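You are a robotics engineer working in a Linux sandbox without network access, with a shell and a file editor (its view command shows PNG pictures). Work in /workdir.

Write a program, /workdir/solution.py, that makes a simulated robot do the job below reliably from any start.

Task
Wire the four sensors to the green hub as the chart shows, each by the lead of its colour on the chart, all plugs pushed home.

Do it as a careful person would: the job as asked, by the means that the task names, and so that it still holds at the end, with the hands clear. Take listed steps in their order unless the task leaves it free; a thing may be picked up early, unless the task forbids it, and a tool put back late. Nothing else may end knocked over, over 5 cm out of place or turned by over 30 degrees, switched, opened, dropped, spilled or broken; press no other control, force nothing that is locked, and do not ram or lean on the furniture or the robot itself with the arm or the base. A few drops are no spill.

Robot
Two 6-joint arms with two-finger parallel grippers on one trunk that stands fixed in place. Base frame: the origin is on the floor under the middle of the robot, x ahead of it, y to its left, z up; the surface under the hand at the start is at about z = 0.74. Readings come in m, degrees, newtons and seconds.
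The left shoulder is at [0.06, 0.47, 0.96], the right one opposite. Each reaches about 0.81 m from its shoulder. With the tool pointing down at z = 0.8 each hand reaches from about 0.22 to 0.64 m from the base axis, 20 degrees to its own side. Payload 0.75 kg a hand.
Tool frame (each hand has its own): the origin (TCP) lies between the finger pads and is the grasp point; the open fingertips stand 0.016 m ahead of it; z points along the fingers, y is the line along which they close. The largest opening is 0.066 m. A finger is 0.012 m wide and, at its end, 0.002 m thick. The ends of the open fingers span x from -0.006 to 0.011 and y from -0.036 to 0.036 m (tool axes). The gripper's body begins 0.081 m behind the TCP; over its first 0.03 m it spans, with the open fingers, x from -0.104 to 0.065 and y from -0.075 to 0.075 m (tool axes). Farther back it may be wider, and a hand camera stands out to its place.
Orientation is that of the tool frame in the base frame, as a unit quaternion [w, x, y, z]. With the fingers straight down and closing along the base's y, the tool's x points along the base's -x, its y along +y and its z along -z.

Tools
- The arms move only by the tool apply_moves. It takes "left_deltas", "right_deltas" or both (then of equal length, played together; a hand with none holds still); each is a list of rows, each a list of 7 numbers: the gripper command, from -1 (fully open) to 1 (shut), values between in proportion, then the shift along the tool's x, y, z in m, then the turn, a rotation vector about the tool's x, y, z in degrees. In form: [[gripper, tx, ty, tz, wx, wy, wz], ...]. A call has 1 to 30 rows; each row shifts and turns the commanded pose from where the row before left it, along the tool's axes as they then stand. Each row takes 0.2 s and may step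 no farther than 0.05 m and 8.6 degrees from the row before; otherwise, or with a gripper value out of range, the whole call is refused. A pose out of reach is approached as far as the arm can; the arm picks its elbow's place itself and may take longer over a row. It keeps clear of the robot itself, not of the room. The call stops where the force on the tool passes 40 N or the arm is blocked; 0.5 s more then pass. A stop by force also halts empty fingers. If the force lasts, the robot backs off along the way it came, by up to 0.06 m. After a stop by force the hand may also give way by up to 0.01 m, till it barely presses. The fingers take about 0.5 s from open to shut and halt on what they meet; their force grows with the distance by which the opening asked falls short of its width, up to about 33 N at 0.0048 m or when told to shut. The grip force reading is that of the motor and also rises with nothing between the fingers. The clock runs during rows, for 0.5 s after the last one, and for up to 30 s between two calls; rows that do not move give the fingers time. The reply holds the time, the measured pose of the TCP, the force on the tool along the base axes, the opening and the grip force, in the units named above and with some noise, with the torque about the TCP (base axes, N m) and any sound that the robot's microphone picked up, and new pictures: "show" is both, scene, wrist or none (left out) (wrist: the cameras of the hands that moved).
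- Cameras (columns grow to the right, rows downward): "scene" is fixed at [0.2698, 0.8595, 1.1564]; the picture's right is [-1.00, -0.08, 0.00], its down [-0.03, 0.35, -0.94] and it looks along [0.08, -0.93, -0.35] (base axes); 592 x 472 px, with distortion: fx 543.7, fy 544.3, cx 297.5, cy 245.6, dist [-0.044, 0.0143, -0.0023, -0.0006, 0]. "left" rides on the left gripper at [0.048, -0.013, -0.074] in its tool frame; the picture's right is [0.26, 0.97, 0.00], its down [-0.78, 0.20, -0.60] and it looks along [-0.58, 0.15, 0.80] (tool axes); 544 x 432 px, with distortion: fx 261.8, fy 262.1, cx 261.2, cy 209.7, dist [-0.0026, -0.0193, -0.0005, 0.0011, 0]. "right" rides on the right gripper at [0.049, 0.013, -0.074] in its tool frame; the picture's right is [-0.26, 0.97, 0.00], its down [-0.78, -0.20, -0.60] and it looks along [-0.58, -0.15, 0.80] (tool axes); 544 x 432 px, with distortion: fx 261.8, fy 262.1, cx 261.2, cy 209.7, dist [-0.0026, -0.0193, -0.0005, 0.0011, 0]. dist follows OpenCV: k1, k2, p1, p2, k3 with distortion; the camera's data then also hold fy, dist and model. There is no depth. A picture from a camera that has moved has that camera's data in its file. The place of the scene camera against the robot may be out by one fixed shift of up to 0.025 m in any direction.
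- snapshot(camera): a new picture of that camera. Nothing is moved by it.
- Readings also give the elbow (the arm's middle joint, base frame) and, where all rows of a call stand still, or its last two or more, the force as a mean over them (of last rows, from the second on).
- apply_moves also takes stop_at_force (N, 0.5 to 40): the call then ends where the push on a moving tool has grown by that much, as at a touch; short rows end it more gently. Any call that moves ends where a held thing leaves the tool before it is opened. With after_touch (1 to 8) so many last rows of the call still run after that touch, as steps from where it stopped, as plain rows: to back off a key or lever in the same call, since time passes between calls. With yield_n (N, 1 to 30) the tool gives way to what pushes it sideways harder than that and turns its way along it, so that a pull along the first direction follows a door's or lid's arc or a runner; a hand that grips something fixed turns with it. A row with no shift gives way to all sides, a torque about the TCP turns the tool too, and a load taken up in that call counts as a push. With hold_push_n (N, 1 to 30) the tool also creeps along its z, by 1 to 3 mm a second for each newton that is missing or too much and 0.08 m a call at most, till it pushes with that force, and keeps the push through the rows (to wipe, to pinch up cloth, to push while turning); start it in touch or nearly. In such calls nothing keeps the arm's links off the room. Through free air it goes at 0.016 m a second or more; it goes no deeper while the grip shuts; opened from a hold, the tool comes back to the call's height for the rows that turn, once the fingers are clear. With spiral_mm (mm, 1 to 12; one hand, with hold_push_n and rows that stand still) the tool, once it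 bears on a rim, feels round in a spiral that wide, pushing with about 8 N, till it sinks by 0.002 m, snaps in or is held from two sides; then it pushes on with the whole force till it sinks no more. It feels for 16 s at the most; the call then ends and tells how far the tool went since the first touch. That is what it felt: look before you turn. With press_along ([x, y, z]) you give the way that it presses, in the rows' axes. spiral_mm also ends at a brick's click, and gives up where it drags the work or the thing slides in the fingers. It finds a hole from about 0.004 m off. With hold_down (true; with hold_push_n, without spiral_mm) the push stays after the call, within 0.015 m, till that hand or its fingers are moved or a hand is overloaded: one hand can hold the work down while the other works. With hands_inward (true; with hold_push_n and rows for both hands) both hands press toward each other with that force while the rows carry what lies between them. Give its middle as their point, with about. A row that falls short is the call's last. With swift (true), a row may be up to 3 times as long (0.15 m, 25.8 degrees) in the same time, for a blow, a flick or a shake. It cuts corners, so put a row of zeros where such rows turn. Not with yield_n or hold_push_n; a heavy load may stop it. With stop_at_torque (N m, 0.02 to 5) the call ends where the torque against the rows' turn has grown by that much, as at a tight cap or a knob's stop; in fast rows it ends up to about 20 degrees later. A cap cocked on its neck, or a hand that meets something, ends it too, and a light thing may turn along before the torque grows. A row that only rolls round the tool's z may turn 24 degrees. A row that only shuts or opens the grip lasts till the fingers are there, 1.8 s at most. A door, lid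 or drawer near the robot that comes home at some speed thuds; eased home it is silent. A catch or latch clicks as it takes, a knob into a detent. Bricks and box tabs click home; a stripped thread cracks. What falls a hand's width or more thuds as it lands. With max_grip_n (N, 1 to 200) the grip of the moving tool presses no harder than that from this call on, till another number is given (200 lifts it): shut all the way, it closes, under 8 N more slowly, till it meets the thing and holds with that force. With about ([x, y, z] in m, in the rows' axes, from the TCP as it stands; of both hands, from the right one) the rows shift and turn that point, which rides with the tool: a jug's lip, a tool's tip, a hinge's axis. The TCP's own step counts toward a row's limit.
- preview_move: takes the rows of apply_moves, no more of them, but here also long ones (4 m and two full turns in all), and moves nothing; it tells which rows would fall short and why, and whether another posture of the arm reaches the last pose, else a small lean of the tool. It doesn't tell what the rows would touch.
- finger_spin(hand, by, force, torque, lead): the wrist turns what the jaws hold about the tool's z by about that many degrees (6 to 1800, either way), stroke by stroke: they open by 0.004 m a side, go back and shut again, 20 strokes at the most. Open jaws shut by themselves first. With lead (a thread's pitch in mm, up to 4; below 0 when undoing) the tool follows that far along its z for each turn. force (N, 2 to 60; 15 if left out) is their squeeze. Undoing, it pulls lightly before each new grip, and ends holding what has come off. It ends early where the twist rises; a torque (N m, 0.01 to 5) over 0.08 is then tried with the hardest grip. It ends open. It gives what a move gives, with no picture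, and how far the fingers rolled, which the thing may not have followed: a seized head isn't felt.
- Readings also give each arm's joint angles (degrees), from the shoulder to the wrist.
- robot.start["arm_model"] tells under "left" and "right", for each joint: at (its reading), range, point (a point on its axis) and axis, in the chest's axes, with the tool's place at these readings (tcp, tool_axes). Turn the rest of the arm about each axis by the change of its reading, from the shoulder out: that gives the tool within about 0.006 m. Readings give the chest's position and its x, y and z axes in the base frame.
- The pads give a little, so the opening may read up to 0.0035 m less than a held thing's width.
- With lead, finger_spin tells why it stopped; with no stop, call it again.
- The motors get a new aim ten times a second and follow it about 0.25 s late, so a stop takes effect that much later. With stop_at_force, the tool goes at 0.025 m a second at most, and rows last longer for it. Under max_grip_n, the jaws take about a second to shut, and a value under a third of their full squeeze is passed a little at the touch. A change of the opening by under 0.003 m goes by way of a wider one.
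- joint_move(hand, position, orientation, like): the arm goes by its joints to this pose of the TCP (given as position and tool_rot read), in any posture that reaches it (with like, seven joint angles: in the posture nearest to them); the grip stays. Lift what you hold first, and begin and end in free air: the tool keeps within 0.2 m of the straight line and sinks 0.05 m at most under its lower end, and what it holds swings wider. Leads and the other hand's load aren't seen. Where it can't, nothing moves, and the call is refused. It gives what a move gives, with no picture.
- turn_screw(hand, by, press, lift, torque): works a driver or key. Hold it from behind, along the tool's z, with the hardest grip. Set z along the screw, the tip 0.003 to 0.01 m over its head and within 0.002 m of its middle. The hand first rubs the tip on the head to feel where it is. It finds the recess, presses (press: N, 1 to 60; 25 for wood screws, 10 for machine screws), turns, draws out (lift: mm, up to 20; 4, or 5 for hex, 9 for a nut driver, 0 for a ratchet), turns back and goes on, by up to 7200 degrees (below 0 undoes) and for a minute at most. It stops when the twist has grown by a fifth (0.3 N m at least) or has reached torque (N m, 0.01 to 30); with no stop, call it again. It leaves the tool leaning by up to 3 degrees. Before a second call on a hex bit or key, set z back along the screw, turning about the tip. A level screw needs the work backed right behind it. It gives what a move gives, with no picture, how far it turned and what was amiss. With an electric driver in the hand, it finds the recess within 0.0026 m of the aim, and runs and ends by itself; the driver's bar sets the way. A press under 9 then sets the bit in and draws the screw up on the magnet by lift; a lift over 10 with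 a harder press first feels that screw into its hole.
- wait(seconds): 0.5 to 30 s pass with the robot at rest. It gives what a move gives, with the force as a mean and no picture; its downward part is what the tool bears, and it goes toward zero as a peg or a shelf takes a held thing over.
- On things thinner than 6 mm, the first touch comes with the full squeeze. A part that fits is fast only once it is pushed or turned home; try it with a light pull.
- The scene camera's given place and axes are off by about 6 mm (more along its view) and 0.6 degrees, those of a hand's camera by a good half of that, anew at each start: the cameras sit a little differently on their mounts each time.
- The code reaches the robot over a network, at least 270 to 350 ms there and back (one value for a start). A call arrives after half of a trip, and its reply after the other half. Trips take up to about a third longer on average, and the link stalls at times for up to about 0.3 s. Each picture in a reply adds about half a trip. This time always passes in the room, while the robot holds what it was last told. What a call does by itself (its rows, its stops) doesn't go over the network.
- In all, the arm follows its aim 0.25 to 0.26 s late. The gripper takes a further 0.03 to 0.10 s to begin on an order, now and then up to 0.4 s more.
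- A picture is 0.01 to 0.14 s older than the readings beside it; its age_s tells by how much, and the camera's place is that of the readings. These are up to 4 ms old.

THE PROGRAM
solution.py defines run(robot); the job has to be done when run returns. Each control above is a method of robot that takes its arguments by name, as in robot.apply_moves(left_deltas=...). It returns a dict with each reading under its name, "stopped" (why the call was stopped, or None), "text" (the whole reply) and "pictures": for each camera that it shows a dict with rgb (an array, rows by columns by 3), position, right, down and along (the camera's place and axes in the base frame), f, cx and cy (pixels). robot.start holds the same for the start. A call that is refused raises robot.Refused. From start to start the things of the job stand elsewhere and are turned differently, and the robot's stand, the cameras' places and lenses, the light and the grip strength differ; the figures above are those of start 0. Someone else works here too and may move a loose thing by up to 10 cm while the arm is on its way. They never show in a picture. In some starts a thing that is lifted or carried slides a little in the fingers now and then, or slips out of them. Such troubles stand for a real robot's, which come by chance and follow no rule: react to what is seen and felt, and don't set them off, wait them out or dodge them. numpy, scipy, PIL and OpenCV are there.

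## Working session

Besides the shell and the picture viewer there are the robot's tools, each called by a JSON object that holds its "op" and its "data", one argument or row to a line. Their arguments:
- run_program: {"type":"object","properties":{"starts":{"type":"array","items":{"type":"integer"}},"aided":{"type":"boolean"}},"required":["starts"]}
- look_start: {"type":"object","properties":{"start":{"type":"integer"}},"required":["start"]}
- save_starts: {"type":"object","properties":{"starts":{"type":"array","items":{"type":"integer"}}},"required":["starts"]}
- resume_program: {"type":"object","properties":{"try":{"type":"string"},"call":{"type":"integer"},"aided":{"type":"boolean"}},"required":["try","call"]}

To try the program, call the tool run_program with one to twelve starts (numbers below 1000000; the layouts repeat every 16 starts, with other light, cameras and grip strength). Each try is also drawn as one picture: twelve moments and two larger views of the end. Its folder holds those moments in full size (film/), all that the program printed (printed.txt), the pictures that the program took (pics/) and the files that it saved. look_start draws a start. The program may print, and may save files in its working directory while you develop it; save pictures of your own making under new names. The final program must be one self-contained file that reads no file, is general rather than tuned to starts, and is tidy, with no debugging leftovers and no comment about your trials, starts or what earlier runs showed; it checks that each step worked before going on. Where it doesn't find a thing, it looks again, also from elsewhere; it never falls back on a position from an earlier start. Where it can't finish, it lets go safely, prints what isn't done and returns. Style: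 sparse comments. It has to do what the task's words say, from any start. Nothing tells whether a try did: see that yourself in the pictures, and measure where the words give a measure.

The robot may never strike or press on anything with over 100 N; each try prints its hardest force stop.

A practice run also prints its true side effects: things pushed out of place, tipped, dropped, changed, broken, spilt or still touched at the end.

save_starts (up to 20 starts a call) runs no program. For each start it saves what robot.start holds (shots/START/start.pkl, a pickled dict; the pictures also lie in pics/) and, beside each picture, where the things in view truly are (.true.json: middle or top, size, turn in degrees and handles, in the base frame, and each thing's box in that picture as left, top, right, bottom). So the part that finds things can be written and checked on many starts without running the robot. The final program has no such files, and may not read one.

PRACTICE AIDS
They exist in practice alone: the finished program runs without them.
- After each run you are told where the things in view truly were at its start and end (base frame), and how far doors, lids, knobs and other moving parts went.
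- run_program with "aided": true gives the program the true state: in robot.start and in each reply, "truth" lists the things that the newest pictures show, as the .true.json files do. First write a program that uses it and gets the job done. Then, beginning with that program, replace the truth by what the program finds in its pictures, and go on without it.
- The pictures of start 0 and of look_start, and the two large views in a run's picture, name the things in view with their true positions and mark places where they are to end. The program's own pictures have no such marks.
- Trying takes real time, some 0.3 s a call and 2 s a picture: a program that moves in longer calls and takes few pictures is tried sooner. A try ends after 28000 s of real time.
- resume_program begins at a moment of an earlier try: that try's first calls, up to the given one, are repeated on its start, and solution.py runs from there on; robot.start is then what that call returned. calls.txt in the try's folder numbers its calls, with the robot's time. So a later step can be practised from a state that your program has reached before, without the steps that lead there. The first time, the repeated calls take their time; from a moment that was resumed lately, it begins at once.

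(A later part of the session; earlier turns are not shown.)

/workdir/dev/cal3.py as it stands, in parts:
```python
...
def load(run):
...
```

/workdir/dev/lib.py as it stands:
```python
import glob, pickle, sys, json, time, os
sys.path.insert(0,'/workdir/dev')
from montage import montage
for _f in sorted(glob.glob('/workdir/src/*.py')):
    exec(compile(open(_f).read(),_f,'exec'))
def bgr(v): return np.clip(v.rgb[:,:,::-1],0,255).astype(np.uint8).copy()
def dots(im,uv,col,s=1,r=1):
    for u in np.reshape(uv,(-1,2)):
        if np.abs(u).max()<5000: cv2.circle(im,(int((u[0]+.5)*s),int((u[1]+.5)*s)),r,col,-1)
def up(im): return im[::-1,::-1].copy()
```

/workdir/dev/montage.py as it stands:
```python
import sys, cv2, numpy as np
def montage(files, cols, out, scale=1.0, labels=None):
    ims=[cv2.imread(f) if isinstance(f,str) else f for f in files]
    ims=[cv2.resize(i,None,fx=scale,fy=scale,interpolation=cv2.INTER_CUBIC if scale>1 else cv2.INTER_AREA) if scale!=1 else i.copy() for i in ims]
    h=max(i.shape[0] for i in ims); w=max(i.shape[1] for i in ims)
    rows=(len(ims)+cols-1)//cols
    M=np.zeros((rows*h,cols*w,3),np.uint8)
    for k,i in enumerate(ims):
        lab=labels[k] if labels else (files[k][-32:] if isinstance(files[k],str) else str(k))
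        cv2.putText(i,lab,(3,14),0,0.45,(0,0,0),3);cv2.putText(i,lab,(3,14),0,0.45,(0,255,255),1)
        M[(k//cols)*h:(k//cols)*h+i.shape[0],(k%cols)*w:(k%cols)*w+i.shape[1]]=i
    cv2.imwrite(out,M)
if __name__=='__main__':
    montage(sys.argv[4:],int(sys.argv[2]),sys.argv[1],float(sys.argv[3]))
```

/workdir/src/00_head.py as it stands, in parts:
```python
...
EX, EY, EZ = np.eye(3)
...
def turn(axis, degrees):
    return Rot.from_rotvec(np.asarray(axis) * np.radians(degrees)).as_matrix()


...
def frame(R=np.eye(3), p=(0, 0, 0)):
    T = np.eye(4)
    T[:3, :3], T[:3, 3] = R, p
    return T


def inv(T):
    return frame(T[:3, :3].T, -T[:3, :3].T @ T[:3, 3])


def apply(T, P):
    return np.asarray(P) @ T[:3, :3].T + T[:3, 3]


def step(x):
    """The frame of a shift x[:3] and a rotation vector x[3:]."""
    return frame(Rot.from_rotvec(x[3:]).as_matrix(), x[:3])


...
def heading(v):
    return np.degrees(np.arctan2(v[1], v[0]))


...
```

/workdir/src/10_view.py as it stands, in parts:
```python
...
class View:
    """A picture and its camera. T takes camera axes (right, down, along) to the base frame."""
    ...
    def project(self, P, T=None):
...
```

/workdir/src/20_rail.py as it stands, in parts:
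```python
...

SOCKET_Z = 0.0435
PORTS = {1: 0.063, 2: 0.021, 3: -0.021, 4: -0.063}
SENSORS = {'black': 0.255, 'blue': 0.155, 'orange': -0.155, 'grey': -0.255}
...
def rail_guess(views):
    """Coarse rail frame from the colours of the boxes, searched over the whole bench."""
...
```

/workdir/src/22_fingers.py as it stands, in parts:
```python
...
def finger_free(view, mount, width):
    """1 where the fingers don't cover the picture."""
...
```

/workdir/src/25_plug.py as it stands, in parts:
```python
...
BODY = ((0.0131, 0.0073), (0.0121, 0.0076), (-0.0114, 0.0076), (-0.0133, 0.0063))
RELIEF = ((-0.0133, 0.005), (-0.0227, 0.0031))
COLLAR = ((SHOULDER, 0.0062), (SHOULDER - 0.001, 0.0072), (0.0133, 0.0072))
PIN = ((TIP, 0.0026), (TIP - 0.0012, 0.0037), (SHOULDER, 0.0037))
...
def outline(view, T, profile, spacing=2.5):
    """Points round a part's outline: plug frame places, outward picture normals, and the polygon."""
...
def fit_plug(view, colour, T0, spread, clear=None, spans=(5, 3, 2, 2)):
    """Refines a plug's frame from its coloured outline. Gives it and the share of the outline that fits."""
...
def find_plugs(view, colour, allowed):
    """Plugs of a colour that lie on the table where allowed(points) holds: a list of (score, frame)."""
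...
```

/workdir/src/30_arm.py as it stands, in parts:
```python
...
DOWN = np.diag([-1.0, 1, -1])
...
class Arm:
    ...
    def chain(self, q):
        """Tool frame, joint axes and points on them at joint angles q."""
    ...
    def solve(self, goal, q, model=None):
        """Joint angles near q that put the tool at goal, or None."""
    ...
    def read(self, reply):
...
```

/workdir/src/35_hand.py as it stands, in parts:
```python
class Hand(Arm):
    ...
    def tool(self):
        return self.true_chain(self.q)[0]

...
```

```bash
cd /workdir && head -c 11000 runs/007_start0/printed.txt | cut -c1-210
```

```text
   see 0 424 [0.1 0.  0.1]
   see 1 295 [ 0.3 -0.3 -0.7]
   see 2 217 [-0.1 -0.2 -0.5]
   see 3 175 [ 0.1 -0.   0.1]
[(np.float64(2.0), array([-138.6,   22.7,    7.7])), (np.float64(1.95), array([-91.9,  34.7,   7.7]))]
hover err [ 0.   1.4 -0.3] [-0.1  0.1 -0.3] F [-11.2   7.5   2.5] w 0.03 cmd-q [-0.1  0.6 -0.5  0.2  0.1 -0.5]  []
   see 4 100 [-0.3 -0.2 -0.2]
[(np.float64(2.0), array([-92.5,  34.7,   8.4])), (np.float64(2.0), array([-138.8,   22.8,    8. ]))]
hover err [-0.7  1.4 -0.5] [-0.1  0.1 -0.1] F [ 3.3 -1.3  5.3] w 0.03 cmd-q [ 0.2  0.7  0.1  0.1 -0.4 -0.3]  []
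   see 5 83 [-0.2 -0.1  0.1]
[(np.float64(2.0), array([-138.9,   23. ,    8. ])), (np.float64(2.0), array([-92.6,  34.8,   8.4]))]
low err [-0.8  0.1 -0.1] [-0.1 -0.  -0. ] F [-8.1  6.6  5.3] w 0.03 cmd-q [ 0.1  0.8 -0.7  0.1 -0.3 -0.4]  []
down err [-0.4  0.4 -0.5] [ 0.  -0.2  0.2] F [-9.5  5.   5.4] w 0.0299 cmd-q [-0.1  0.8 -0.8 -0.5 -0.2  0.4]  []
shut err [ 1.8  1.  -0.5] [-0.3 -0.   0.5] F [-9.   7.4  4.6] w 0.014 cmd-q [ 0.   0.6 -0.5  0.2 -0.2  0.2]  []
held [ 2.5 -0.  11.2] 22.027322384241277
up err [ 0.3  1.  -1.8] [-0.1 -0.1  0.3] F [ 2.4 -1.7 -7.7] w 0.014 cmd-q [ 0.3 -1.6 -0.8 -0.7  0.5  1. ]  []
   see 6 103 [-0.2 -0.2 -0. ]
   held [ 0.7  0.8  1.1 -0.  -0.1 -0.1] 1.0 tip [-83.8 -61.1  14. ] [-55.6   0.1]
front err [ 1.2  0.3 -0.7] [-0.5 -0.1  0.3] F [0.9 1.5 2.9] w 0.014 cmd-q [ 0.2  0.4  0.7 -0.  -0.3  0.4]  []
   see 7 96 [-0.4 -0.3 -0.1]
   held [ 0.7  0.8  1.1 -0.   0.1 -0.3] 1.0 tip [-58.7   0.7  -0.7] [-0.3  0. ]
front err [ 2.  -3.2  1.2] [ 0.2 -0.2  0. ] F [-10.    8.2   2.4] w 0.014 cmd-q [-0.3  0.3  0.1  0.1 -0.2 -0.4]  []
   see 8 160 [-0.1 -0.2 -0.2]
   held [ 0.6  0.8  1.2 -0.  -0.  -0.2] 0.99 tip [-33.1  -3.9   1.6] [-0.1  0.1]
front err [ 0.9 -1.4  0.4] [0.2 0.1 0. ] F [-10.1   8.5   2.9] w 0.014 cmd-q [-0.1  0.3  0.1 -0.5 -0.2  0.3]  []
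   see 9 151 [ 0.2 -0.2 -0.1]
   held [ 0.6  0.7  1.3 -0.  -0.1 -0.2] 0.97 tip [-19.1  -1.7   1. ] [-0. -0.]
front err [-0.4 -0.2  0.8] [ 0.3  0.  -0. ] F [-10.8   7.7   3.1] w 0.014 cmd-q [-0.1  0.6 -0.2 -0.7  0.1  0.4]  []
   see 10 128 [ 0.3 -0.1  0.1]
   held [ 0.5  0.7  1.4 -0.  -0.1 -0.2] 0.94 tip [-10.7  -0.5   1.1] [-0.  -0.1]
near err [-1.2  0.9  0.5] [-0.2  0.3  0.2] F [-11.7   8.2   3.3] w 0.014 cmd-q [-0.1  0.7 -0.2 -0.6 -0.4  0.5]  []
   see 11 101 [ 0.2 -0.1  0.1]
   held [ 0.4  0.7  1.3 -0.  -0.2 -0.2] 0.97 tip [-3.4  0.9  0.3] [-0.1 -0.2]
   truth [([0.384, 0.106, 0.748], 90), ([0.491, 0.154, 0.782], 89)]
push 0.01 err [-5.9 -1.  -3.5] [-0.3  0.9  0.2] F [-15.9   8.6   6.1] w 0.014 cmd-q [-0.6  0.5 -0.6 -1.  -0.5  0.5]  []
   see 12 83 [ 0.1 -0.1 -0.1]
   held [-0.1  0.5  2.  -0.  -1.   0.3] 0.79 tip [ 3.  -0.8 -2.8] [ 0.5 -0. ]
   truth [([0.384, 0.106, 0.748], 90), ([0.497, 0.152, 0.779], 95)]
push 3 err [-3.8 -0.  -3.9] [-0.3  0.4  1. ] F [-18.1   3.5   3.8] w 0.014 cmd-q [-1.7  0.2 -0.9 -1.5 -0.7  0.8]  []
   see 13 78 [0.4 0.1 0.4]
   held [-0.1  0.5  1.9 -0.  -0.9  0.3] 0.74 tip [ 5.1 -0.6 -2.8] [-0.3  0.4]
   truth [([0.384, 0.106, 0.748], 90), ([0.499, 0.153, 0.779], 96)]
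push 6 err [-2.4  0.2 -3.6] [-0.4  0.1  1.6] F [-29.5   5.6   4.8] w 0.014 cmd-q [-3.  -0.  -1.  -2.  -1.3  0.8]  []
   see 14 73 [0.6 0.1 0.4]
   held [-0.   0.5  2.  -0.  -0.9  0.3] 0.71 tip [ 6.9 -0.5 -2.6] [-0.9  0.8]
   truth [([0.384, 0.106, 0.748], 90), ([0.501, 0.153, 0.779], 96)]
push 10 err [ 1.2  0.5 -3.2] [-0.2 -0.4  2.2] F [-38.3   3.    7.6] w 0.014 cmd-q [-4.4 -0.4 -1.1 -3.2 -1.6  1.2]  ['heard: snap']
   see 15 74 [0.7 0.2 0.5]
   held [-0.3  0.5  2.1  0.  -1.   0.2] 0.88 tip [10.1 -0.4 -1.3] [-1.3  1.5]
   truth [([0.384, 0.106, 0.748], 90), ([0.504, 0.153, 0.78], 96)]
push 15 err [ 1.9 -0.7 -2.6] [-0.1 -0.5  2.3] F [0.  0.4 3.2] w 0.014 cmd-q [0. 0. 0. 0. 0. 0.] stopped in row 2 (left hand): the force on the tool passed its limit at 40 N (the readings are from after the stop
   see 16 72 [ 0.1 -0.1  0.3]
   held [-1.3  0.5  2.1 -0.  -0.9  0.2] 0.91 tip [10.3 -0.4 -0.8] [-1.3  1.5]
   truth [([0.384, 0.106, 0.748], 90), ([0.504, 0.153, 0.78], 94)]
push 20 err [10.1  0.6  0.2] [ 0.2 -2.9  3.9] F [-41.1 -13.5   2.5] w 0.0141 cmd-q [0. 0. 0. 0. 0. 0.] stopped in row 6 (left hand): the force on the tool passed its limit at 44 N (the readings are from after t
   see 17 101 [ 0.2 -0.3 -0.1]
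   held [-6.5  0.7  0.2  0.   0.1  0.1] 0.86 tip [13.8 -0.7  0.5] [-2.8  3.1]
   truth [([0.384, 0.106, 0.748], 90), ([0.504, 0.154, 0.782], 90)]
push 0.01 err [7.5 0.1 0.7] [ 0.2 -1.3  0.8] F [ 7.3 -2.6 -2. ] w 0.0142 cmd-q [ 0.2  0.1  0.4  1.2  0.6 -0.2]  []
   see 18 94 [ 0.1 -0.3 -0.3]
   held [-6.2  0.8  0.1  0.   0.1  0.1] 0.82 tip [11.   0.   0.1] [-0.2  1.1]
   truth [([0.384, 0.106, 0.748], 90), ([0.501, 0.153, 0.783], 88)]
push -3 err [-11.1  -8.7  -2.3] [-0.1  1.2 -0. ] F [10.9 -8.5 -6.8] w 0.0142 cmd-q [ 0.  -1.5  0.6  0.1 -0.8 -0.2]  ['heard: pop']
   see 19 104 [ 0.1 -0.1 -0.2]
   held [-6.1  0.8  0.2  0.   0.1  0. ] 0.75 tip [-8.3 -8.8 -3.9] [ 0.2 -1.5]
   truth [([0.384, 0.106, 0.748], 90), ([0.482, 0.144, 0.78], 86)]
relax err [-12.1  -8.3  -2.8] [-0.2  1.3 -0.2] F [ 3.  -1.2 -2.7] w 0.0142 cmd-q [-0.  -0.  -0.1  0.1 -0.1 -0.1]  []
open err [-12.2  -8.2  -2.8] [-0.2  1.3 -0.2] F [ 1.9 -1.1 -2. ] w 0.0261 cmd-q [-0.  -0.  -0.1  0.1 -0.1 -0.1]  []
off err [-1.4  0.4  1.9] [ 0.1 -0.1 -0. ] F [12.8 -9.5 -6.3] w 0.0261 cmd-q [ 0.1 -1.1 -0.1 -0.3 -0.1  0.3]  []
   see 20 213 [-0.2 -0.1 -0. ]
   truth [([0.384, 0.106, 0.748], 90), ([0.482, 0.134, 0.748], 90)]
   see 21 366 [ 0.1 -0.4  1.6]
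   see 22 322 [ 0.  -0.9 -0.5]
   see 23 146 [-0.2 -0.   0.2]
   see 24 167 [-0.2 -0.3 -0.4]
[(np.float64(1.91), array([-176.8, -164.8,    6.8]))]
hover err [1.7 1.1 0. ] [ 0.  -0.3 -0.2] F [2.4 3.3 5.7] w 0.0299 cmd-q [ 0.2  0.1  0.9 -0.2 -0.   0.3]  []
   see 25 123 [0.5 0.2 0.2]
[(np.float64(1.96), array([-176.8, -163.7,    5.8]))]
hover err [ 0.7 -0.7 -0.3] [ 0.2 -0.  -0.3] F [1.4 1.6 5. ] w 0.0299 cmd-q [0.4 0.2 0.6 0.2 0.1 0.4]  []
   see 26 160 [0.5 0.2 0.4]
[(np.float64(1.97), array([-176.6, -163.4,    5.5]))]
low err [-0.4 -0.8  0.5] [0.1 0.1 0.1] F [ -5.4 -10.1   4.9] w 0.0299 cmd-q [ 0.4  0.3 -0.1  0.  -0.2  0.1]  []
down err [0.4 0.7 1.1] [ 0.  -0.3 -0.3] F [-4.  -4.8  4.7] w 0.0299 cmd-q [ 0.4  0.4  0.  -0.2  0.1  0.4]  []
shut err [0.5 0.8 0.7] [ 0.  -0.3 -0.2] F [-4.1 -6.7  4.6] w 0.0135 cmd-q [ 0.4  0.3  0.1 -0.2  0.1  0.3]  []
held [ 4.9  0.  11.1] 15.280792501636709
up err [-1.2 -2.1 -7.4] [ 0.   0.9 -0.4] F [-1.6 -2.  -8.9] w 0.0135 cmd-q [ 0.3 -2.3  0.  -0.3 -0.   0.5]  []
   see 27 84 [ 0.3  0.2 -0. ]
   held [-0.8 -0.1 -1.6  0.  -0.2 -0.4] 0.88 tip [-161.7  118.6    3.7] [50.4 -0.8]
front err [-0.   0.1 -1. ] [-0.3  0.2 -0.3] F [-10.   -9.1   3.4] w 0.0135 cmd-q [ 0.3  0.2  0.  -1.   0.2  1.2]  []
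   see 28 False [0. 0. 0.]
   held [-1.1 -0.  -1.7  0.  -0.4 -0.5] 0.8 tip [-60.7   1.1  -0.6] [0.3 0.1]
front err [ 1.7  1.  -0.9] [-0.4  0.  -0.1] F [-12.6 -10.5   3.5] w 0.0135 cmd-q [ 0.4 -0.   0.3 -0.6  0.5  0.7]  []
   see 29 False [0. 0. 0.]
   held [-1.  -0.  -1.8  0.  -0.4 -0.5] 0.8 tip [-33.6   1.2  -0.8] [ 0.2 -0.1]
front err [ 0.3  1.1 -0.6] [ 0.2  0.3 -0.4] F [-11.9 -11.2   2. ] w 0.0135 cmd-q [ 0.2 -0.3  0.8 -0.6 -0.4  0.8]  []
   see 30 45 [-0.  -0.9 -0.1]
   held [-1.   0.1 -1.7  0.  -0.4 -0.5] 0.82 tip [-18.6   1.5   0.4] [ 0.3 -0.2]
front err [1.  1.8 1.1] [-0.  -0.1 -0.4] F [-11.7  -9.6   2.8] w 0.0135 cmd-q [ 0.2 -0.2  0.7 -0.8 -0.4  0.6]  []
   see 31 False [0. 0. 0.]
   held [-1.   0.  -1.7  0.  -0.4 -0.5] 0.83 tip [-10.3   2.3   0.5] [0.4 0. ]
near err [0.2 2.6 1.8] [-0.5 -0.2 -0.4] F [-14.  -10.4   2.5] w 0.0135 cmd-q [ 0.1 -0.   0.3 -0.7  0.   0.8]  []
   see 32 False [0. 0. 0.]
   held [-0.9  0.1 -1.8  0.  -0.4 -0.4] 0.79 tip [-2.2  3.1  2.2] [0.5 0.2]
   truth [([0.333, -0.017, 0.748], 90), ([0.491, -0.162, 0.787], 94)]
push 0.01 err [-8.6  5.1 -2.5] [-0.2  1.2 -0.2] F [-24.5 -13.2   4.8] w 0.0135 cmd-q [-0.6 -0.1  0.  -1.6 -0.7  0.5]  []
   see 33 False [0. 0. 0.]
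   held [-1.   0.  -1.8  0.  -0.4 -0.5] 0.88 tip [ 1.2  5.4 -2.8] [ 0.2 -1.2]
   truth [([0.337, -0.011, 0.748], 90), ([0.493, -0.159, 0.783], 92)]
push 3 err [-8.2  4.9 -3. ] [ 0.1  1.1 -0.6] F [-29.7  -9.1   5.4] w 0.0135 cmd-q [-1.9 -0.4 -0.1 -3.  -1.5  0.5]  []
   see 34 False [0. 0. 0.]
   held [-1.   0.1 -1.7  0.  -0.4 -0.5] 0.82 tip [ 1.   5.3 -3.3] [ 0.6 -1.1]
   truth [([0.337, -0.011, 0.748], 90), ([0.494, -0.159, 0.782], 92)]
push 6 err [-8.2  5.1 -4.3] [ 0.3  1.1 -1.3] F [-1.4 -0.9 -1.2] w 0.0135 cmd-q [0. 0. 0. 0. 0. 0.] stopped in row 5 (right hand): the force on the tool passed its limit at 40 N (the readings are from after the 
   see 35 False [0. 0. 0.]
   held [-1.8  0.1 -1.6  0.  -0.5 -0.5] 0.91 tip [ 0.4  5.5 -4.5] [ 1.2 -1. ]
   truth [([0.337, -0.011, 0.748], 90), ([0.493, -0.159, 0.781], 93)]
push 10 err [-5.6  3.4 -4. ] [ 1.4 -0.5 -3. ] F [-29.6  11.7   4.1] w 0.0138 cmd-q [-5.2 -1.  -0.9 -4.2 -2.6  0.3]  []
   see 36 False [0. 0. 0.]
   held [-3.3 -0.  -2.2  0.  -0.3 -0.4] 0.88 tip [ 2.   4.2 -4.2] [2.6 0.4]
   truth [([0.337, -0.011, 0.748], 90), ([0.494, -0.16, 0.781], 93)]
push 15 err [12.4 -1.8  0.6] [ 1.8 -4.6 -5.1] F [-34.6   9.7  -5. ] w 0.0138 cmd-q [-6.5 -1.3 -1.3 -2.8 -1.   0.1]  []
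   see 37 False [0. 0. 0.]
   held [-0.3 -0.2 -0.1  0.  -0.1 -0.1] 0.25 tip [23.6 -0.1  4.7] [5.  4.2]
   truth [([0.34, -0.006, 0.748], 90), ([0.499, -0.167, 0.786], 81)]
push 20 err [12.6 -0.9  0.5] [ 1.6 -4.7 -4.5] F [6.9 6.9 2.6] w 0.0137 cmd-q [0. 0. 0. 0. 0. 0.] stopped in row 3 (right hand): the force on the tool passed its limit at 40 N (the readings are from after the st
   see 38 False [0. 0. 0.]
   held [-0.5 -0.2 -0.2  0.  -0.  -0. ] 0.3 tip [23.6  0.9  4.6] [4.4 4.3]
   truth [([0.344, -0.003, 0.748], 90), ([0.499, -0.167, 0.786], 81)]
push 0.01 err [ 0.1 -1.1 -3.5] [ 0.4 -0.3 -0.5] F [ 8.2  6.9 -2.5] w 0.0137 cmd-q [ 0.  -0.4  0.   0.3  0.3  0. ]  []
   see 39 False [0. 0. 0.]
   held [-2.4 -0.1 -1.2  0.   0.1  0.1] 0.29 tip [ 8.5 -0.6 -2.7] [ 1.  -0.1]
   truth [([0.348, 0.001, 0.748], 90), ([0.486, -0.166, 0.783], 80)]
push -3 err [-14.8   6.6  -2.9] [ 0.1  1.2 -0.4] F [14.4 11.7 -6.5] w 0.0137 cmd-q [ 0.2 -1.2 -0.3  0.5  0.3  0. ]  []
   see 40 46 [-0.8 -0.9 -0.3]
   held [-3.  -0.1 -0.8  0.  -0.   0. ] 0.4 tip [-6.5  7.6 -2. ] [ 0.5 -1.5]
   truth [([0.361, 0.009, 0.748], 90), ([0.471, -0.158, 0.784], 79)]
relax err [-14.7   6.8  -4.3] [-0.4  1.1 -0. ] F [ 8.3  8.7 -0.8] w 0.0137 cmd-q [ 0.1 -0.  -0.4 -0.   0.6  0.1]  []
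open err [-16.    5.   -4.6] [ 0.1  1.6 -0.1] F [ 0.7  1.4 -0.9] w 0.0253 cmd-q [ 0.1 -0.1 -0.3 -0.  -0.2  0.2]  []
off err [-3.3 -1.4  2.3] [ 0.2 -0.5  0.1] F [ 7.5  6.5 -6.4] w 0.0253 cmd-q [ 0.1 -0.9 -0.5  0.2  0.4 -0.1]  []
   see 41 91 [-0.5 -0.   0.3]
   truth [([0.362, 0.008, 0.748], 90), ([0.474, -0.16, 0.75], 83)]
```

```bash
cd /workdir && cat > /tmp/a.py <<'E'
exec(open('/workdir/dev/lib.py').read())
vs = pickle.load(open('runs/007_start0/views.pkl','rb'))
ims=[up(np.asarray(vs[i]['pic']['rgb'])[:,:,::-1]) for i in (8,11,15,26,28,29,30,32,35)]
montage(ims,3,'out/a.png')
np.set_printoptions(precision=2,suppress=True,linewidth=170)
st,log=pickle.load(open('runs/007_start0/log.pkl','rb'))
class Rb: pass
r=Rb(); r.start=st
A={s:Arm(r,s) for s in ('left','right')}
C={s:A[s].chain(A[s].q)[0] for s in A}
for i,(name,kw,rep) in enumerate(log):
    s='left' if 'left_deltas' in kw else 'right'; a=A[s]
    for row in kw[s+'_deltas']: C[s]=C[s]@step(np.r_[row[1:4],np.radians(row[4:])])
    a.read(rep); T,ax,pt=a.chain(a.q)
    if rep['stopped']: C[s]=T; continue
    qc=a.solve(C[s],a.q)
    F=a.force; M=np.array(rep[s+'_ft_torque'])
    tau=np.cross(ax,T[:3,3]-pt)@F+ax@M
    W=pt[4]; tw=np.cross(ax,W-pt)@F
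    if 15<i<26 or 41<i<50: print(i,s[0],'d',qc-a.q,'tau',-tau,'tw',-tw[:3],'M',M)
print(log[20][2]['text'])
E
python3 /tmp/a.py
```

```text
16 l d [-0.56  0.5  -0.61 -1.03 -0.55  0.45] tau [-1.28  0.02 -5.04 -0.56 -2.85 -0.14] tw [-1.49  2.98 -2.07] M [0.09 0.23 0.14]
17 l d [-1.69  0.23 -0.89 -1.54 -0.73  0.8 ] tau [-4.24 -1.19 -5.43 -1.03 -2.73 -0.06] tw [-3.9   1.93 -2.31] M [0.17 0.48 0.04]
18 l d [-2.96 -0.01 -1.01 -1.99 -1.33  0.76] tau [-7.03 -2.47 -9.03 -1.68 -4.29 -0.06] tw [-6.42  2.51 -4.05] M [0.16 0.63 0.01]
19 l d [-4.4  -0.41 -1.13 -3.2  -1.62  1.19] tau [-10.83  -1.93 -10.21  -2.36  -4.76  -0.14] tw [-9.78  3.84 -4.44] M [0.22 0.72 0.1 ]
22 l d [ 0.15  0.11  0.45  1.18  0.63 -0.18] tau [0.87 0.73 2.71 0.55 1.67 0.27] tw [ 1.15 -1.03  0.95] M [-0.32 -0.54 -0.34]
23 l d [ 0.   -1.52  0.63  0.15 -0.84 -0.16] tau [-0.   -1.64  2.76  0.23  1.66  0.09] tw [ 0.23 -3.32  1.09] M [ 0.28  0.12 -0.01]
24 l d [-0.02 -0.05 -0.06  0.12 -0.09 -0.11] tau [ 0.43 -0.64  0.6   0.06  0.61 -0.01] tw [ 0.46 -1.27 -0.03] M [-0.24 -0.17 -0.05]
25 l d [-0.03 -0.02 -0.12  0.14 -0.06 -0.14] tau [ 0.06 -0.34  0.56  0.08  0.59  0.04] tw [ 0.16 -0.94 -0.03] M [-0.23 -0.27 -0.08]
42 r d [ 0.09 -0.02  0.32 -0.69  0.02  0.75] tau [-0.08 -1.18 -5.2  -0.31 -2.92  0.06] tw [-0.49  1.76 -2.27] M [ 0.17 -0.23  0.11]
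43 r d [-0.59 -0.13  0.   -1.62 -0.67  0.52] tau [-2.11 -1.66 -8.02 -1.02 -4.71  0.  ] tw [-2.68  3.15 -3.2 ] M [ 0.11 -0.22  0.03]
44 r d [-1.9  -0.44 -0.12 -2.99 -1.49  0.55] tau [-5.47 -1.7  -8.45 -2.32 -4.84 -0.13] tw [-5.92  3.48 -3.27] M [ 0.33  0.1  -0.04]
46 r d [-5.24 -1.02 -0.93 -4.18 -2.6   0.29] tau [-14.1   -1.24  -5.08  -4.64  -2.61  -0.23] tw [-13.79   2.42  -1.42] M [-0.21  1.07 -0.31]
47 r d [-6.53 -1.29 -1.32 -2.8  -1.03  0.09] tau [-14.89  -6.68  -9.36  -4.94  -3.2   -0.17] tw [-14.49  -1.93  -4.61] M [-0.09  0.76 -0.22]
49 r d [ 0.05 -0.42  0.02  0.34  0.31  0.03] tau [-0.6   0.73  3.36  0.21  2.29  0.1 ] tw [-0.08 -1.51  1.12] M [ 0.17 -0.25  0.15]
time: 54.5
left_position: [0.4947, 0.1496, 0.7926]
left_tool_rot: [0.204, -0.003, 0.974, -0.094]
left_wrist_force: [0.0, 0.4, 3.2]
left_ft_torque: [-0.14, -0.28, -0.04]
left_grip_width: 0.014
left_grasp_force: 32.9
left_joint angles: [38.7, 36.4, 0.0, 93.9, -14.6, 25.2, 50.9]
left_elbow: [0.2344, 0.3279, 1.1693]
right_position: [0.2994, -0.3332, 1.0042]
right_tool_rot: [0.008, 0.0, 1.0, 0.009]
right_wrist_force: [3.8, 2.0, 2.7]
right_ft_torque: [-0.17, 0.31, -0.01]
right_grip_width: 0.0659
right_grasp_force: 0.0
right_joint angles: [29.4, -15.4, 0.0, 117.2, 0.5, 77.0, 29.3]
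right_elbow: [0.0425, -0.4805, 1.2665]
left joints allow a turn about the tool's z of: [220.0, -120.0]
chest position: [-0.0003, 0.0001, 0.9601]
chest axes: [[1.0, 0.0, 0.0003], [0.0, 1.0, 0.0], [-0.0003, 0.0, 1.0]]
stops so far: 1, the hardest at 40 N
stopped in row 2 (left hand): the force on the tool passed its limit at 40 N (the readings are from after the stop); the commanded pose is now the measured one
```

View /workdir/out/a.png

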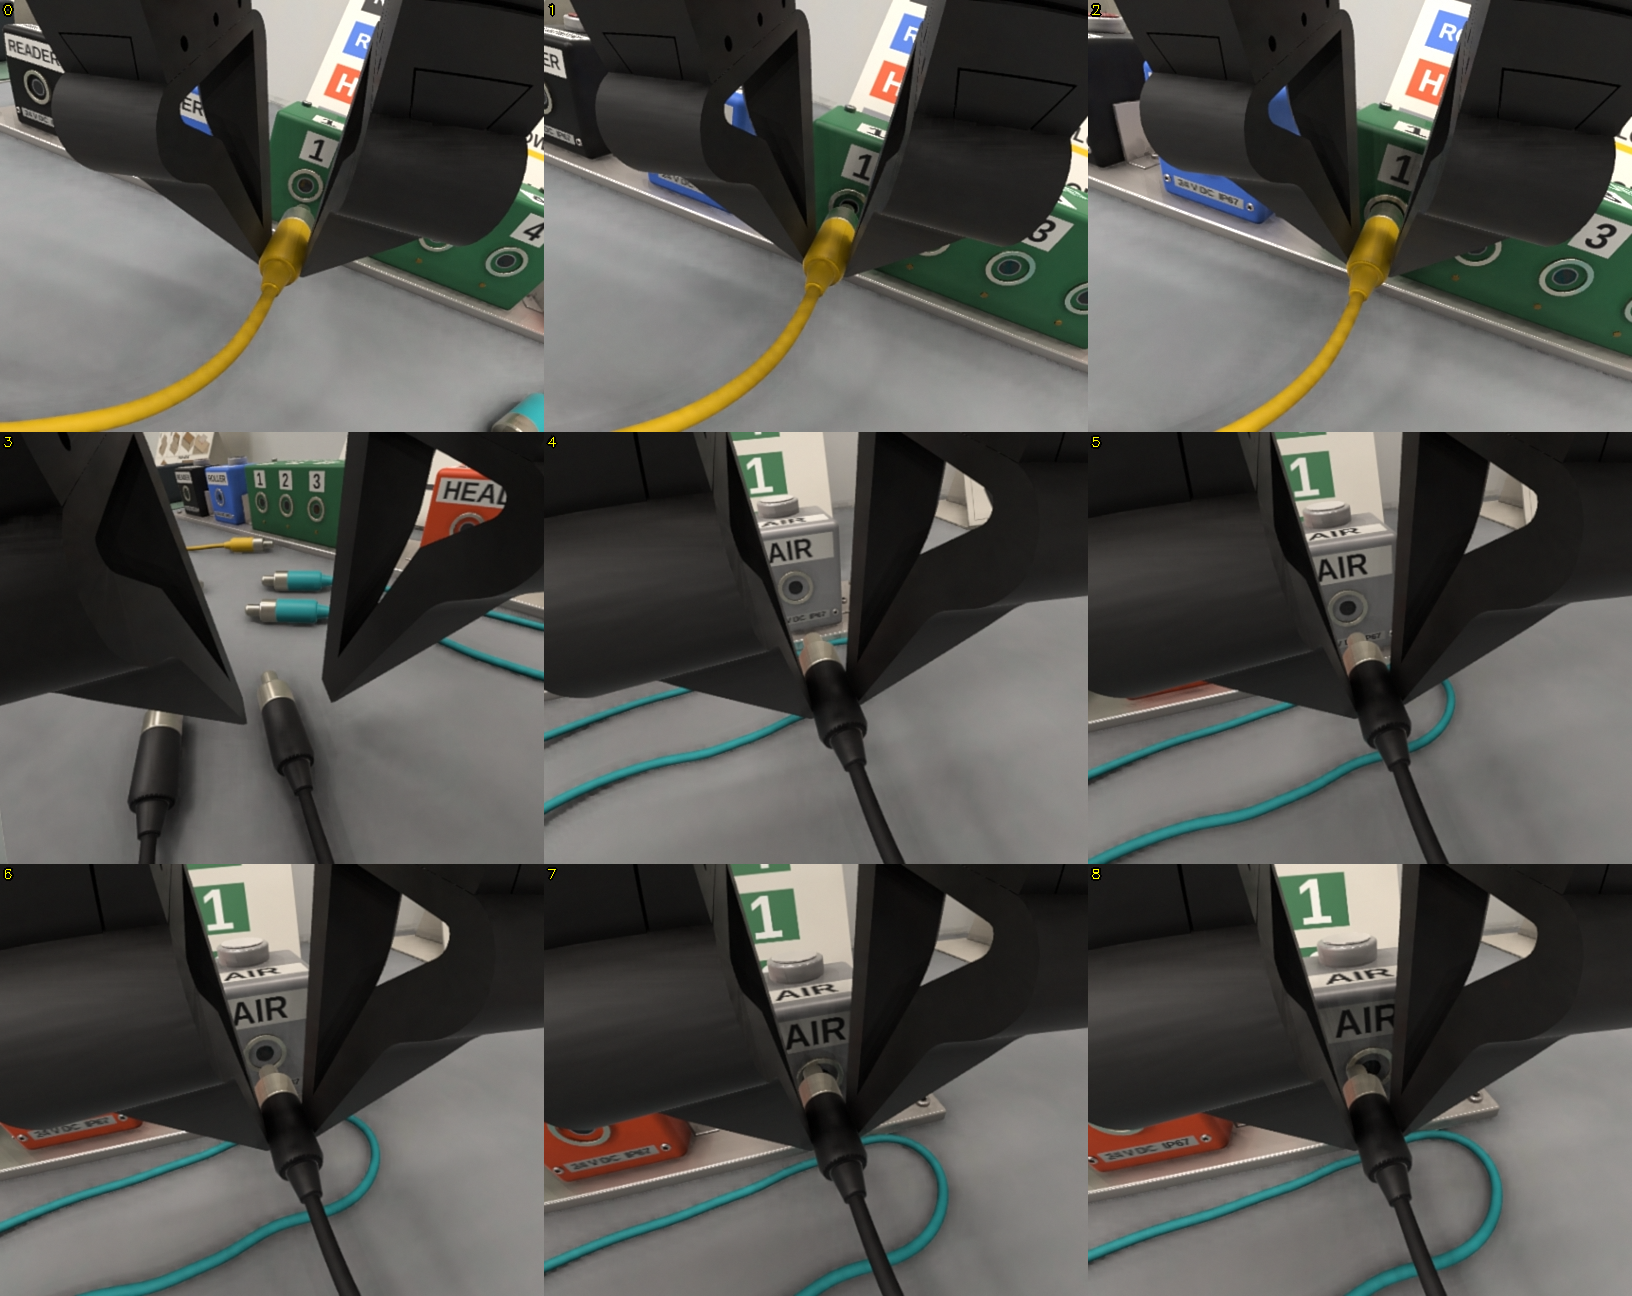

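```bash
cd /workdir && cat > /tmp/a.py <<'E'
exec(open('/workdir/dev/lib.py').read())
vs = pickle.load(open('runs/007_start0/views.pkl','rb'))
ims=[]
for i,y in ((8,PORTS[1]),(9,PORTS[1]),(11,PORTS[3]),(8,SENSORS['black']),(29,SENSORS['grey']),(30,SENSORS['grey']),(20,PORTS[1]),(41,SENSORS['grey'])):
    d=vs[i]; v=View(d['pic']); v.T=d['T']
    yy,zz=np.meshgrid(np.linspace(.02,-.02,400),np.linspace(.02,-.02,400))
    uv=v.project(np.dstack([0*yy,y+yy,SOCKET_Z+zz])).astype(np.float32)
    im=cv2.remap(np.asarray(d['pic']['rgb'])[:,:,::-1].copy(),uv[...,0],uv[...,1],cv2.INTER_CUBIC)
    im=(np.clip(im/255,0,1)**0.6*255).astype(np.uint8)
    for r in (44,81,108):
        a=np.linspace(0,6.28,24); dots(im,np.c_[199.5+r*np.cos(a),199.5+r*np.sin(a)],(0,0,255),1,1)
    ims.append(im)
montage(ims,4,'out/a.png')
E
python3 /tmp/a.py
```

```text
(no output)
```

View /workdir/out/a.png

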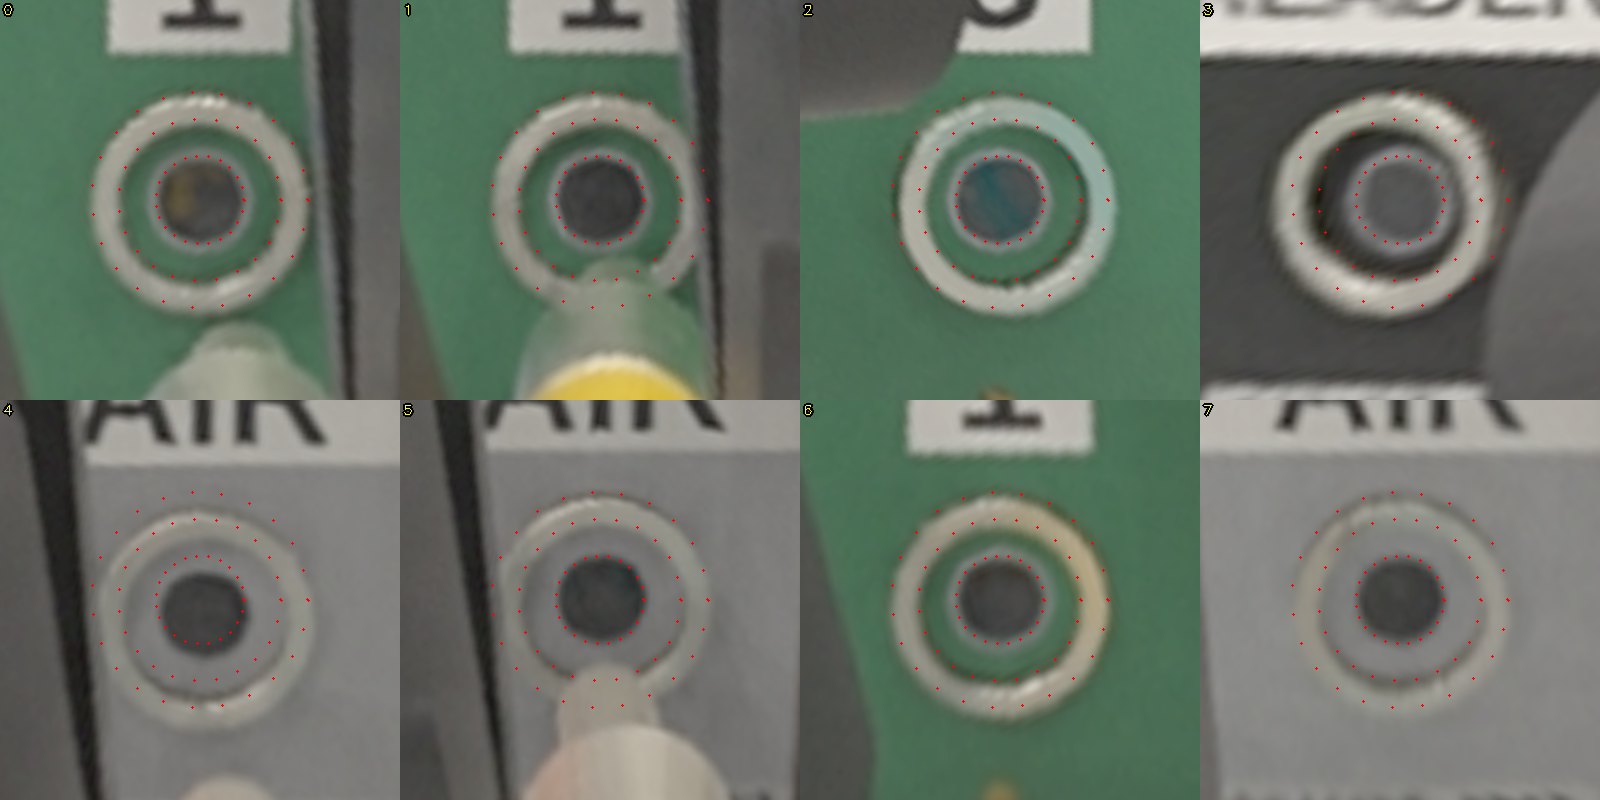

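```bash
cd /workdir && cat > /tmp/a.py <<'E'
exec(open('/workdir/dev/lib.py').read())
np.set_printoptions(precision=1,suppress=True,linewidth=150)
vs = pickle.load(open('runs/007_start0/views.pkl','rb'))
ims=[]
for i,col,p,tilt in ((26,'black',None,0),(27,'black',[4.9,0,11.1],15.3),(29,'black',[4.9,0,11.1],15.3),(32,'black',[4.9,0,11.1],15.3),(6,'yellow',[2.5,0,11.2],22),(9,'yellow',[2.5,0,11.2],22),(11,'yellow',[2.5,0,11.2],22),(14,'yellow',[2.5,0,11.2],22)):
    d=vs[i]; v=View(d['pic']); v.T=d['T']; tool=v.T@inv(d['eye'])
    if p is None:
        v.clear=finger_free(v,d['lens'],d['width']); T=find_plugs(v,col,lambda P:P[:,0]<0)[0][1]; sh=0
    else:
        held=frame(turn(EY,tilt)@DOWN,np.array(p)/1e3)
        T,sh=fit_plug(v,col,tool@held,(0.003,0.001,0.003,1e-4,0.1,0.015))
    print(i,T[:3,3]*1e3,np.degrees(T[2,0]),round(sh,2),[(t['centre'][2],t['tilt']) for t in d['truth'] if t['name']==col+' plug'], (apply(T,[.0058,0,0])[2]+.74).round(4))
    S=5; im=cv2.resize(np.asarray(d['pic']['rgb'])[:,:,::-1],None,fx=S,fy=S,interpolation=cv2.INTER_CUBIC)
    im=(np.clip(im/255,0,1)**0.55*255).astype(np.uint8)
    for q in (BODY,RELIEF,COLLAR,PIN): dots(im,v.project(apply(T,outline(v,T,q,2)[0])),(0,0,255),S,1)
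    c=(v.project(apply(T,[.002,0,0]))*S).astype(int); ims.append(up(im[c[1]-330:c[1]+330,c[0]-205:c[0]+205]))
montage(ims,4,'out/a.png')
E
python3 /tmp/a.py
```

```text
26 [-176.6 -163.4    5.5] -0.5389000173423494 0 [(0.747, 90), (0.747, 90)] 0.7454
27 [-177.7 -166.3   47.1] 1.008705944136107 0.88 [(0.748, 90), (0.789, 89)] 0.7872
29 [ -67.3 -254.2   41.8] 3.420525504787787 0.79 [(0.748, 90), (0.784, 93)] 0.7821
32 [ -35.9 -252.4   44.6] 4.042337302012231 0.8 [(0.748, 90), (0.787, 94)] 0.785
6 [-91.9  35.2  57.4] 0.3331210028001408 1.0 [(0.748, 90), (0.797, 90)] 0.7975
9 [-53.6  61.3  44.7] 0.3444194380118017 0.96 [(0.748, 90), (0.783, 89)] 0.7847
11 [-37.7  63.9  44. ] 0.3153394171496851 0.99 [(0.748, 90), (0.782, 89)] 0.784
14 [-27.3  63.2  40.2] 7.700474366173897 0.94 [(0.748, 90), (0.779, 96)] 0.781
```

View /workdir/out/a.png

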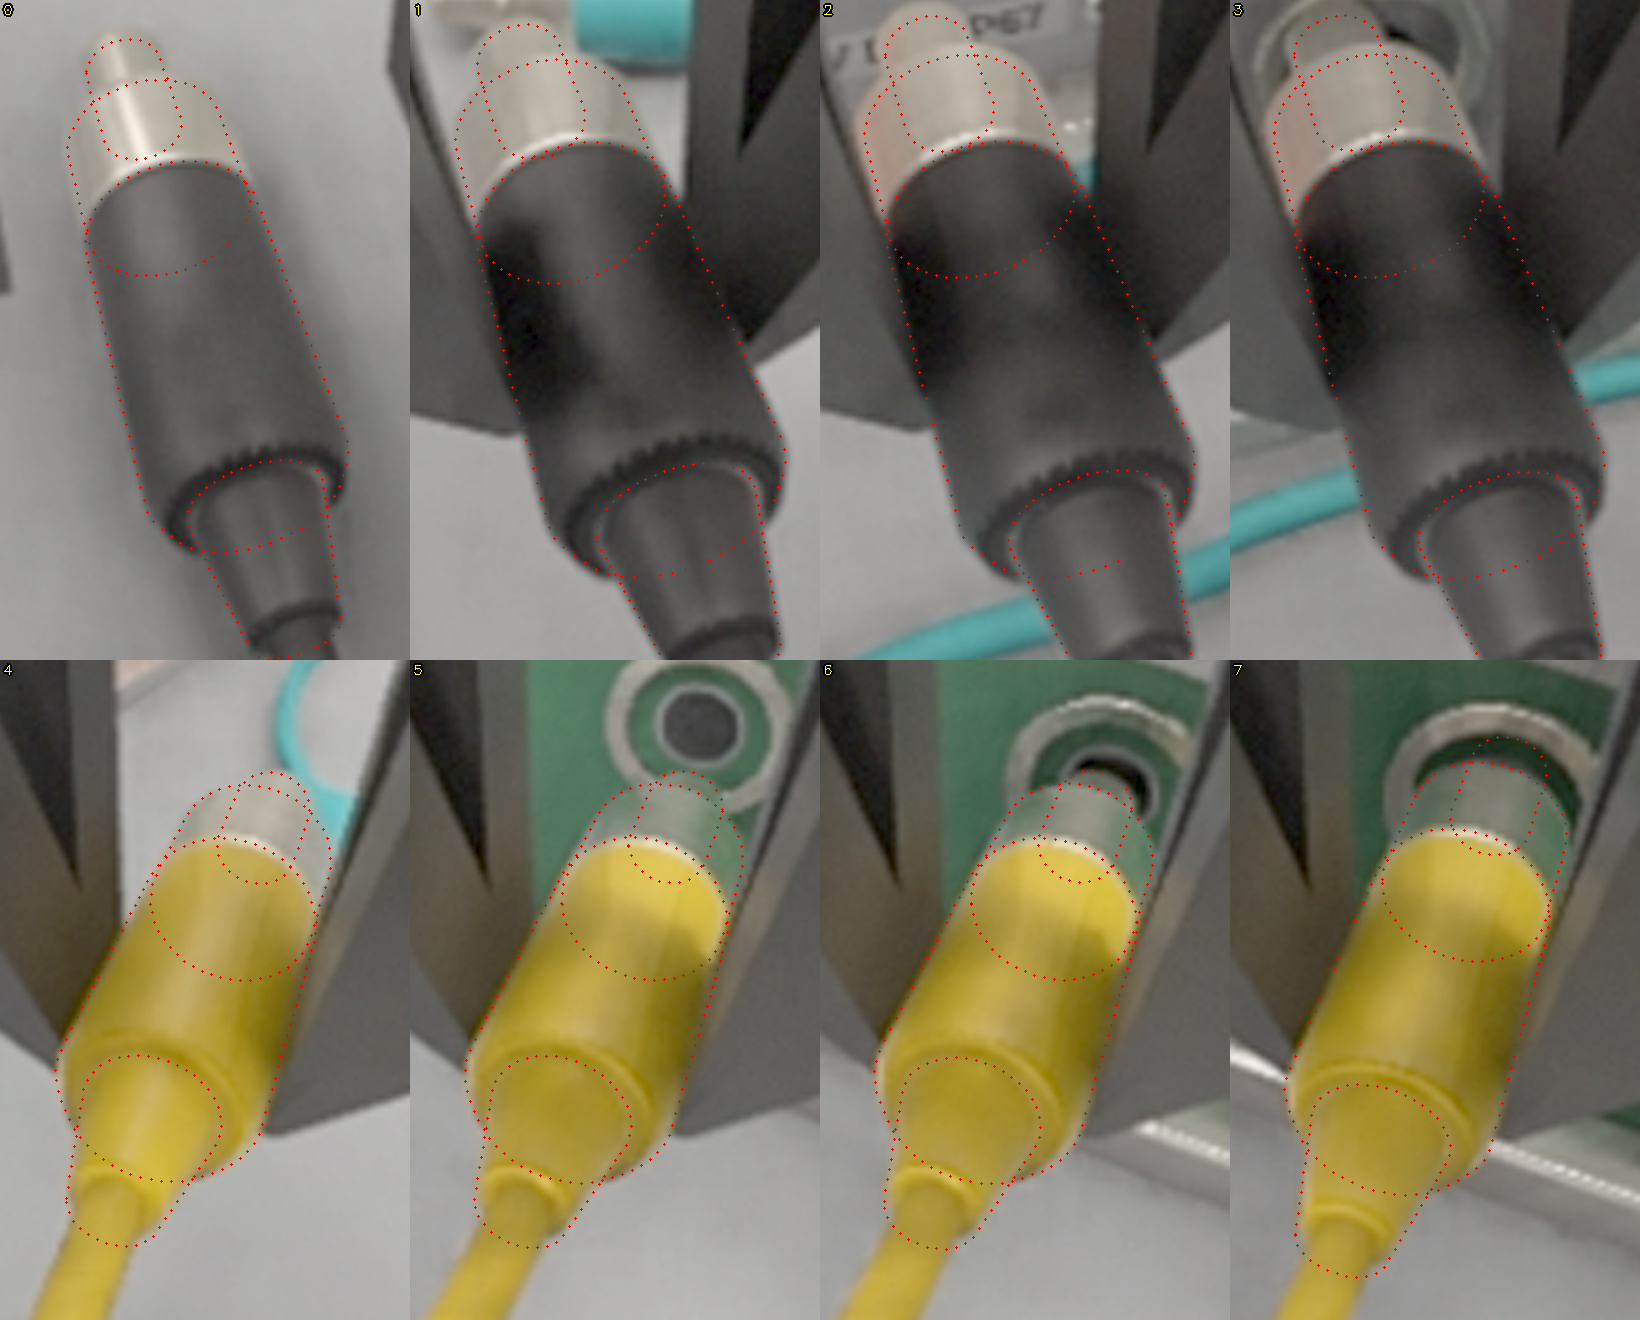

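```bash
cd /workdir && sed -i 's/^SOCKET_Z = 0.0435/SOCKET_Z = 0.042/' src/20_rail.py && cat > /tmp/a.py <<'E'
exec(open('/workdir/dev/lib.py').read())
ims=[]; out={}
for s in range(16):
    st=pickle.load(open(f'shots/{s}/start.pkl','rb'))
    V=[View(p) for p in st['pictures'].values()]
    G=rail_guess(V)
    tr={}
    for f in glob.glob(f'shots/{s}/**/*.true.json',recursive=True):
        J=json.load(open(f)); J=J if isinstance(J,list) else J.get('things',J)
        for t in J:
            if t['name'].endswith('plug'): tr[tuple(t['centre'])]=t
    line=f'{s:2d} hub {G[0,3]:.2f} {G[1,3]:+.2f} {heading(G[:,0]):+.0f} '
    for c in ('yellow','teal','pink','black'):
        line+=c[0]+':'
        for t in sorted([t for t in tr.values() if t['name'].startswith(c)],key=lambda t:-t['centre'][0]):
            p=apply(inv(G),t['centre']); line+=f"({p[0]*1e3:.0f},{p[1]*1e3:.0f},{(t['yaw']+90)%180-90:.0f}) "
    print(line)
    v=View(st['pictures']['scene'])
    xx,yy=np.meshgrid(np.linspace(.03,-.37,200),np.linspace(.4,-.4,400),indexing='ij')
    uv=v.project(apply(G,np.dstack([xx,yy,0*xx+.003]))).astype(np.float32)
    ims.append(cv2.remap(bgr(v),uv[...,0],uv[...,1],cv2.INTER_CUBIC)); out[s]=G
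pickle.dump(out,open('dev/G.pkl','wb'))
montage(ims,4,'out/a.png')
E
python3 /tmp/a.py
```

```text
 0 hub 0.55 +0.08 +1 y:(-120,40,15) (-167,30,16) t:(-105,-55,38) (-143,-84,37) p:(-203,140,26) (-249,128,13) b:(-207,-145,-28) (-248,-122,-28) 
 1 hub 0.54 -0.06 -2 y:(-90,83,14) (-137,70,20) t:(-102,-6,22) (-145,-24,21) p:(-197,128,13) (-243,118,10) b:(-197,-82,-15) (-245,-73,-14) 
 2 hub 0.54 +0.09 +1 y:(-88,59,26) (-132,38,26) t:(-72,-82,-9) (-120,-72,-10) p:(-170,154,11) (-218,160,-7) b:(-200,-63,11) (-247,-72,10) 
 3 hub 0.43 -0.08 +2 y:(-59,80,-29) (-99,108,-25) t:(-41,-32,0) (-89,-29,-2) p:(-103,220,1) (-152,222,-2) b:(-165,64,17) (-211,50,18) 
 4 hub 0.53 -0.06 -1 y:(-90,109,11) (-137,101,17) t:(-74,-129,-12) (-119,-128,-7) p:(-201,40,17) (-246,25,17) b:(-166,-174,10) (-216,-172,9) 
 5 hub 0.51 -0.06 +1 y:(-53,94,26) (-97,74,33) t:(-49,-135,16) (-96,-147,16) p:(-170,177,27) (-213,156,27) b:(-183,-76,-5) (-230,-65,-12) 
 6 hub 0.56 +0.01 -1 y:(-119,13,-25) (-163,32,-24) t:(-82,-131,18) (-126,-146,17) p:(-221,21,-1) (-269,22,-3) b:(-209,-175,29) (-251,-199,30) 
 7 hub 0.55 +0.07 +0 y:(-94,34,-18) (-140,49,-17) t:(-104,-43,-15) (-151,-39,-8) p:(-207,58,1) (-255,59,-2) b:(-183,-151,-18) (-235,-158,13) 
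 8 hub 0.52 +0.06 -4 y:(-118,-28,-32) (-161,-5,-31) t:(-29,-176,1) (-77,-180,-1) p:(-190,67,-5) (-238,69,-7) b:(-185,-165,10) (-231,-178,11) 
 9 hub 0.53 +0.02 +0 y:(-83,136,-23) (-127,155,-22) t:(-46,-6,1) (-93,-6,-1) p:(-184,44,7) (-229,28,19) b:(-129,-24,4) (-177,-29,5) 
10 hub 0.55 +0.00 +0 y:(-99,150,2) (-147,148,8) t:(-110,27,3) (-160,21,8) p:(-193,85,1) (-241,86,-1) b:(-214,-3,11) (-264,-3,14) 
11 hub 0.52 -0.11 +0 y:(-40,125,4) (-80,126,4) t:(-67,-134,-6) (-114,-125,-11) p:(-178,56,-21) (-223,73,-25) b:(-67,-21,21) (-111,-41,24) 
12 hub 0.52 -0.02 +3 y:(-90,73,-27) (-132,97,-26) t:(-85,-66,-29) (-123,-41,-25) p:(-175,190,20) (-221,176,20) b:(-205,-45,4) (-248,-41,2) 
13 hub 0.53 -0.02 +1 y:(-63,87,-37) (-101,118,-38) t:(-87,-97,-17) (-131,-81,-18) p:(-193,78,21) (-238,62,21) b:(-190,-14,35) (-231,-40,35) 
14 hub 0.53 +0.00 +0 y:(-53,147,15) (-99,135,21) t:(-90,-53,25) (-134,-72,23) p:(-206,50,3) (-254,49,1) b:(-198,-158,25) (-241,-179,25) 
15 hub 0.54 -0.02 +0 y:(-81,95,25) (-93,80,39) t:(-87,-19,31) (-128,-43,31) p:(-205,65,-16) (-228,64,-13) b:(-192,-78,-15) (-238,-64,-18) 
```

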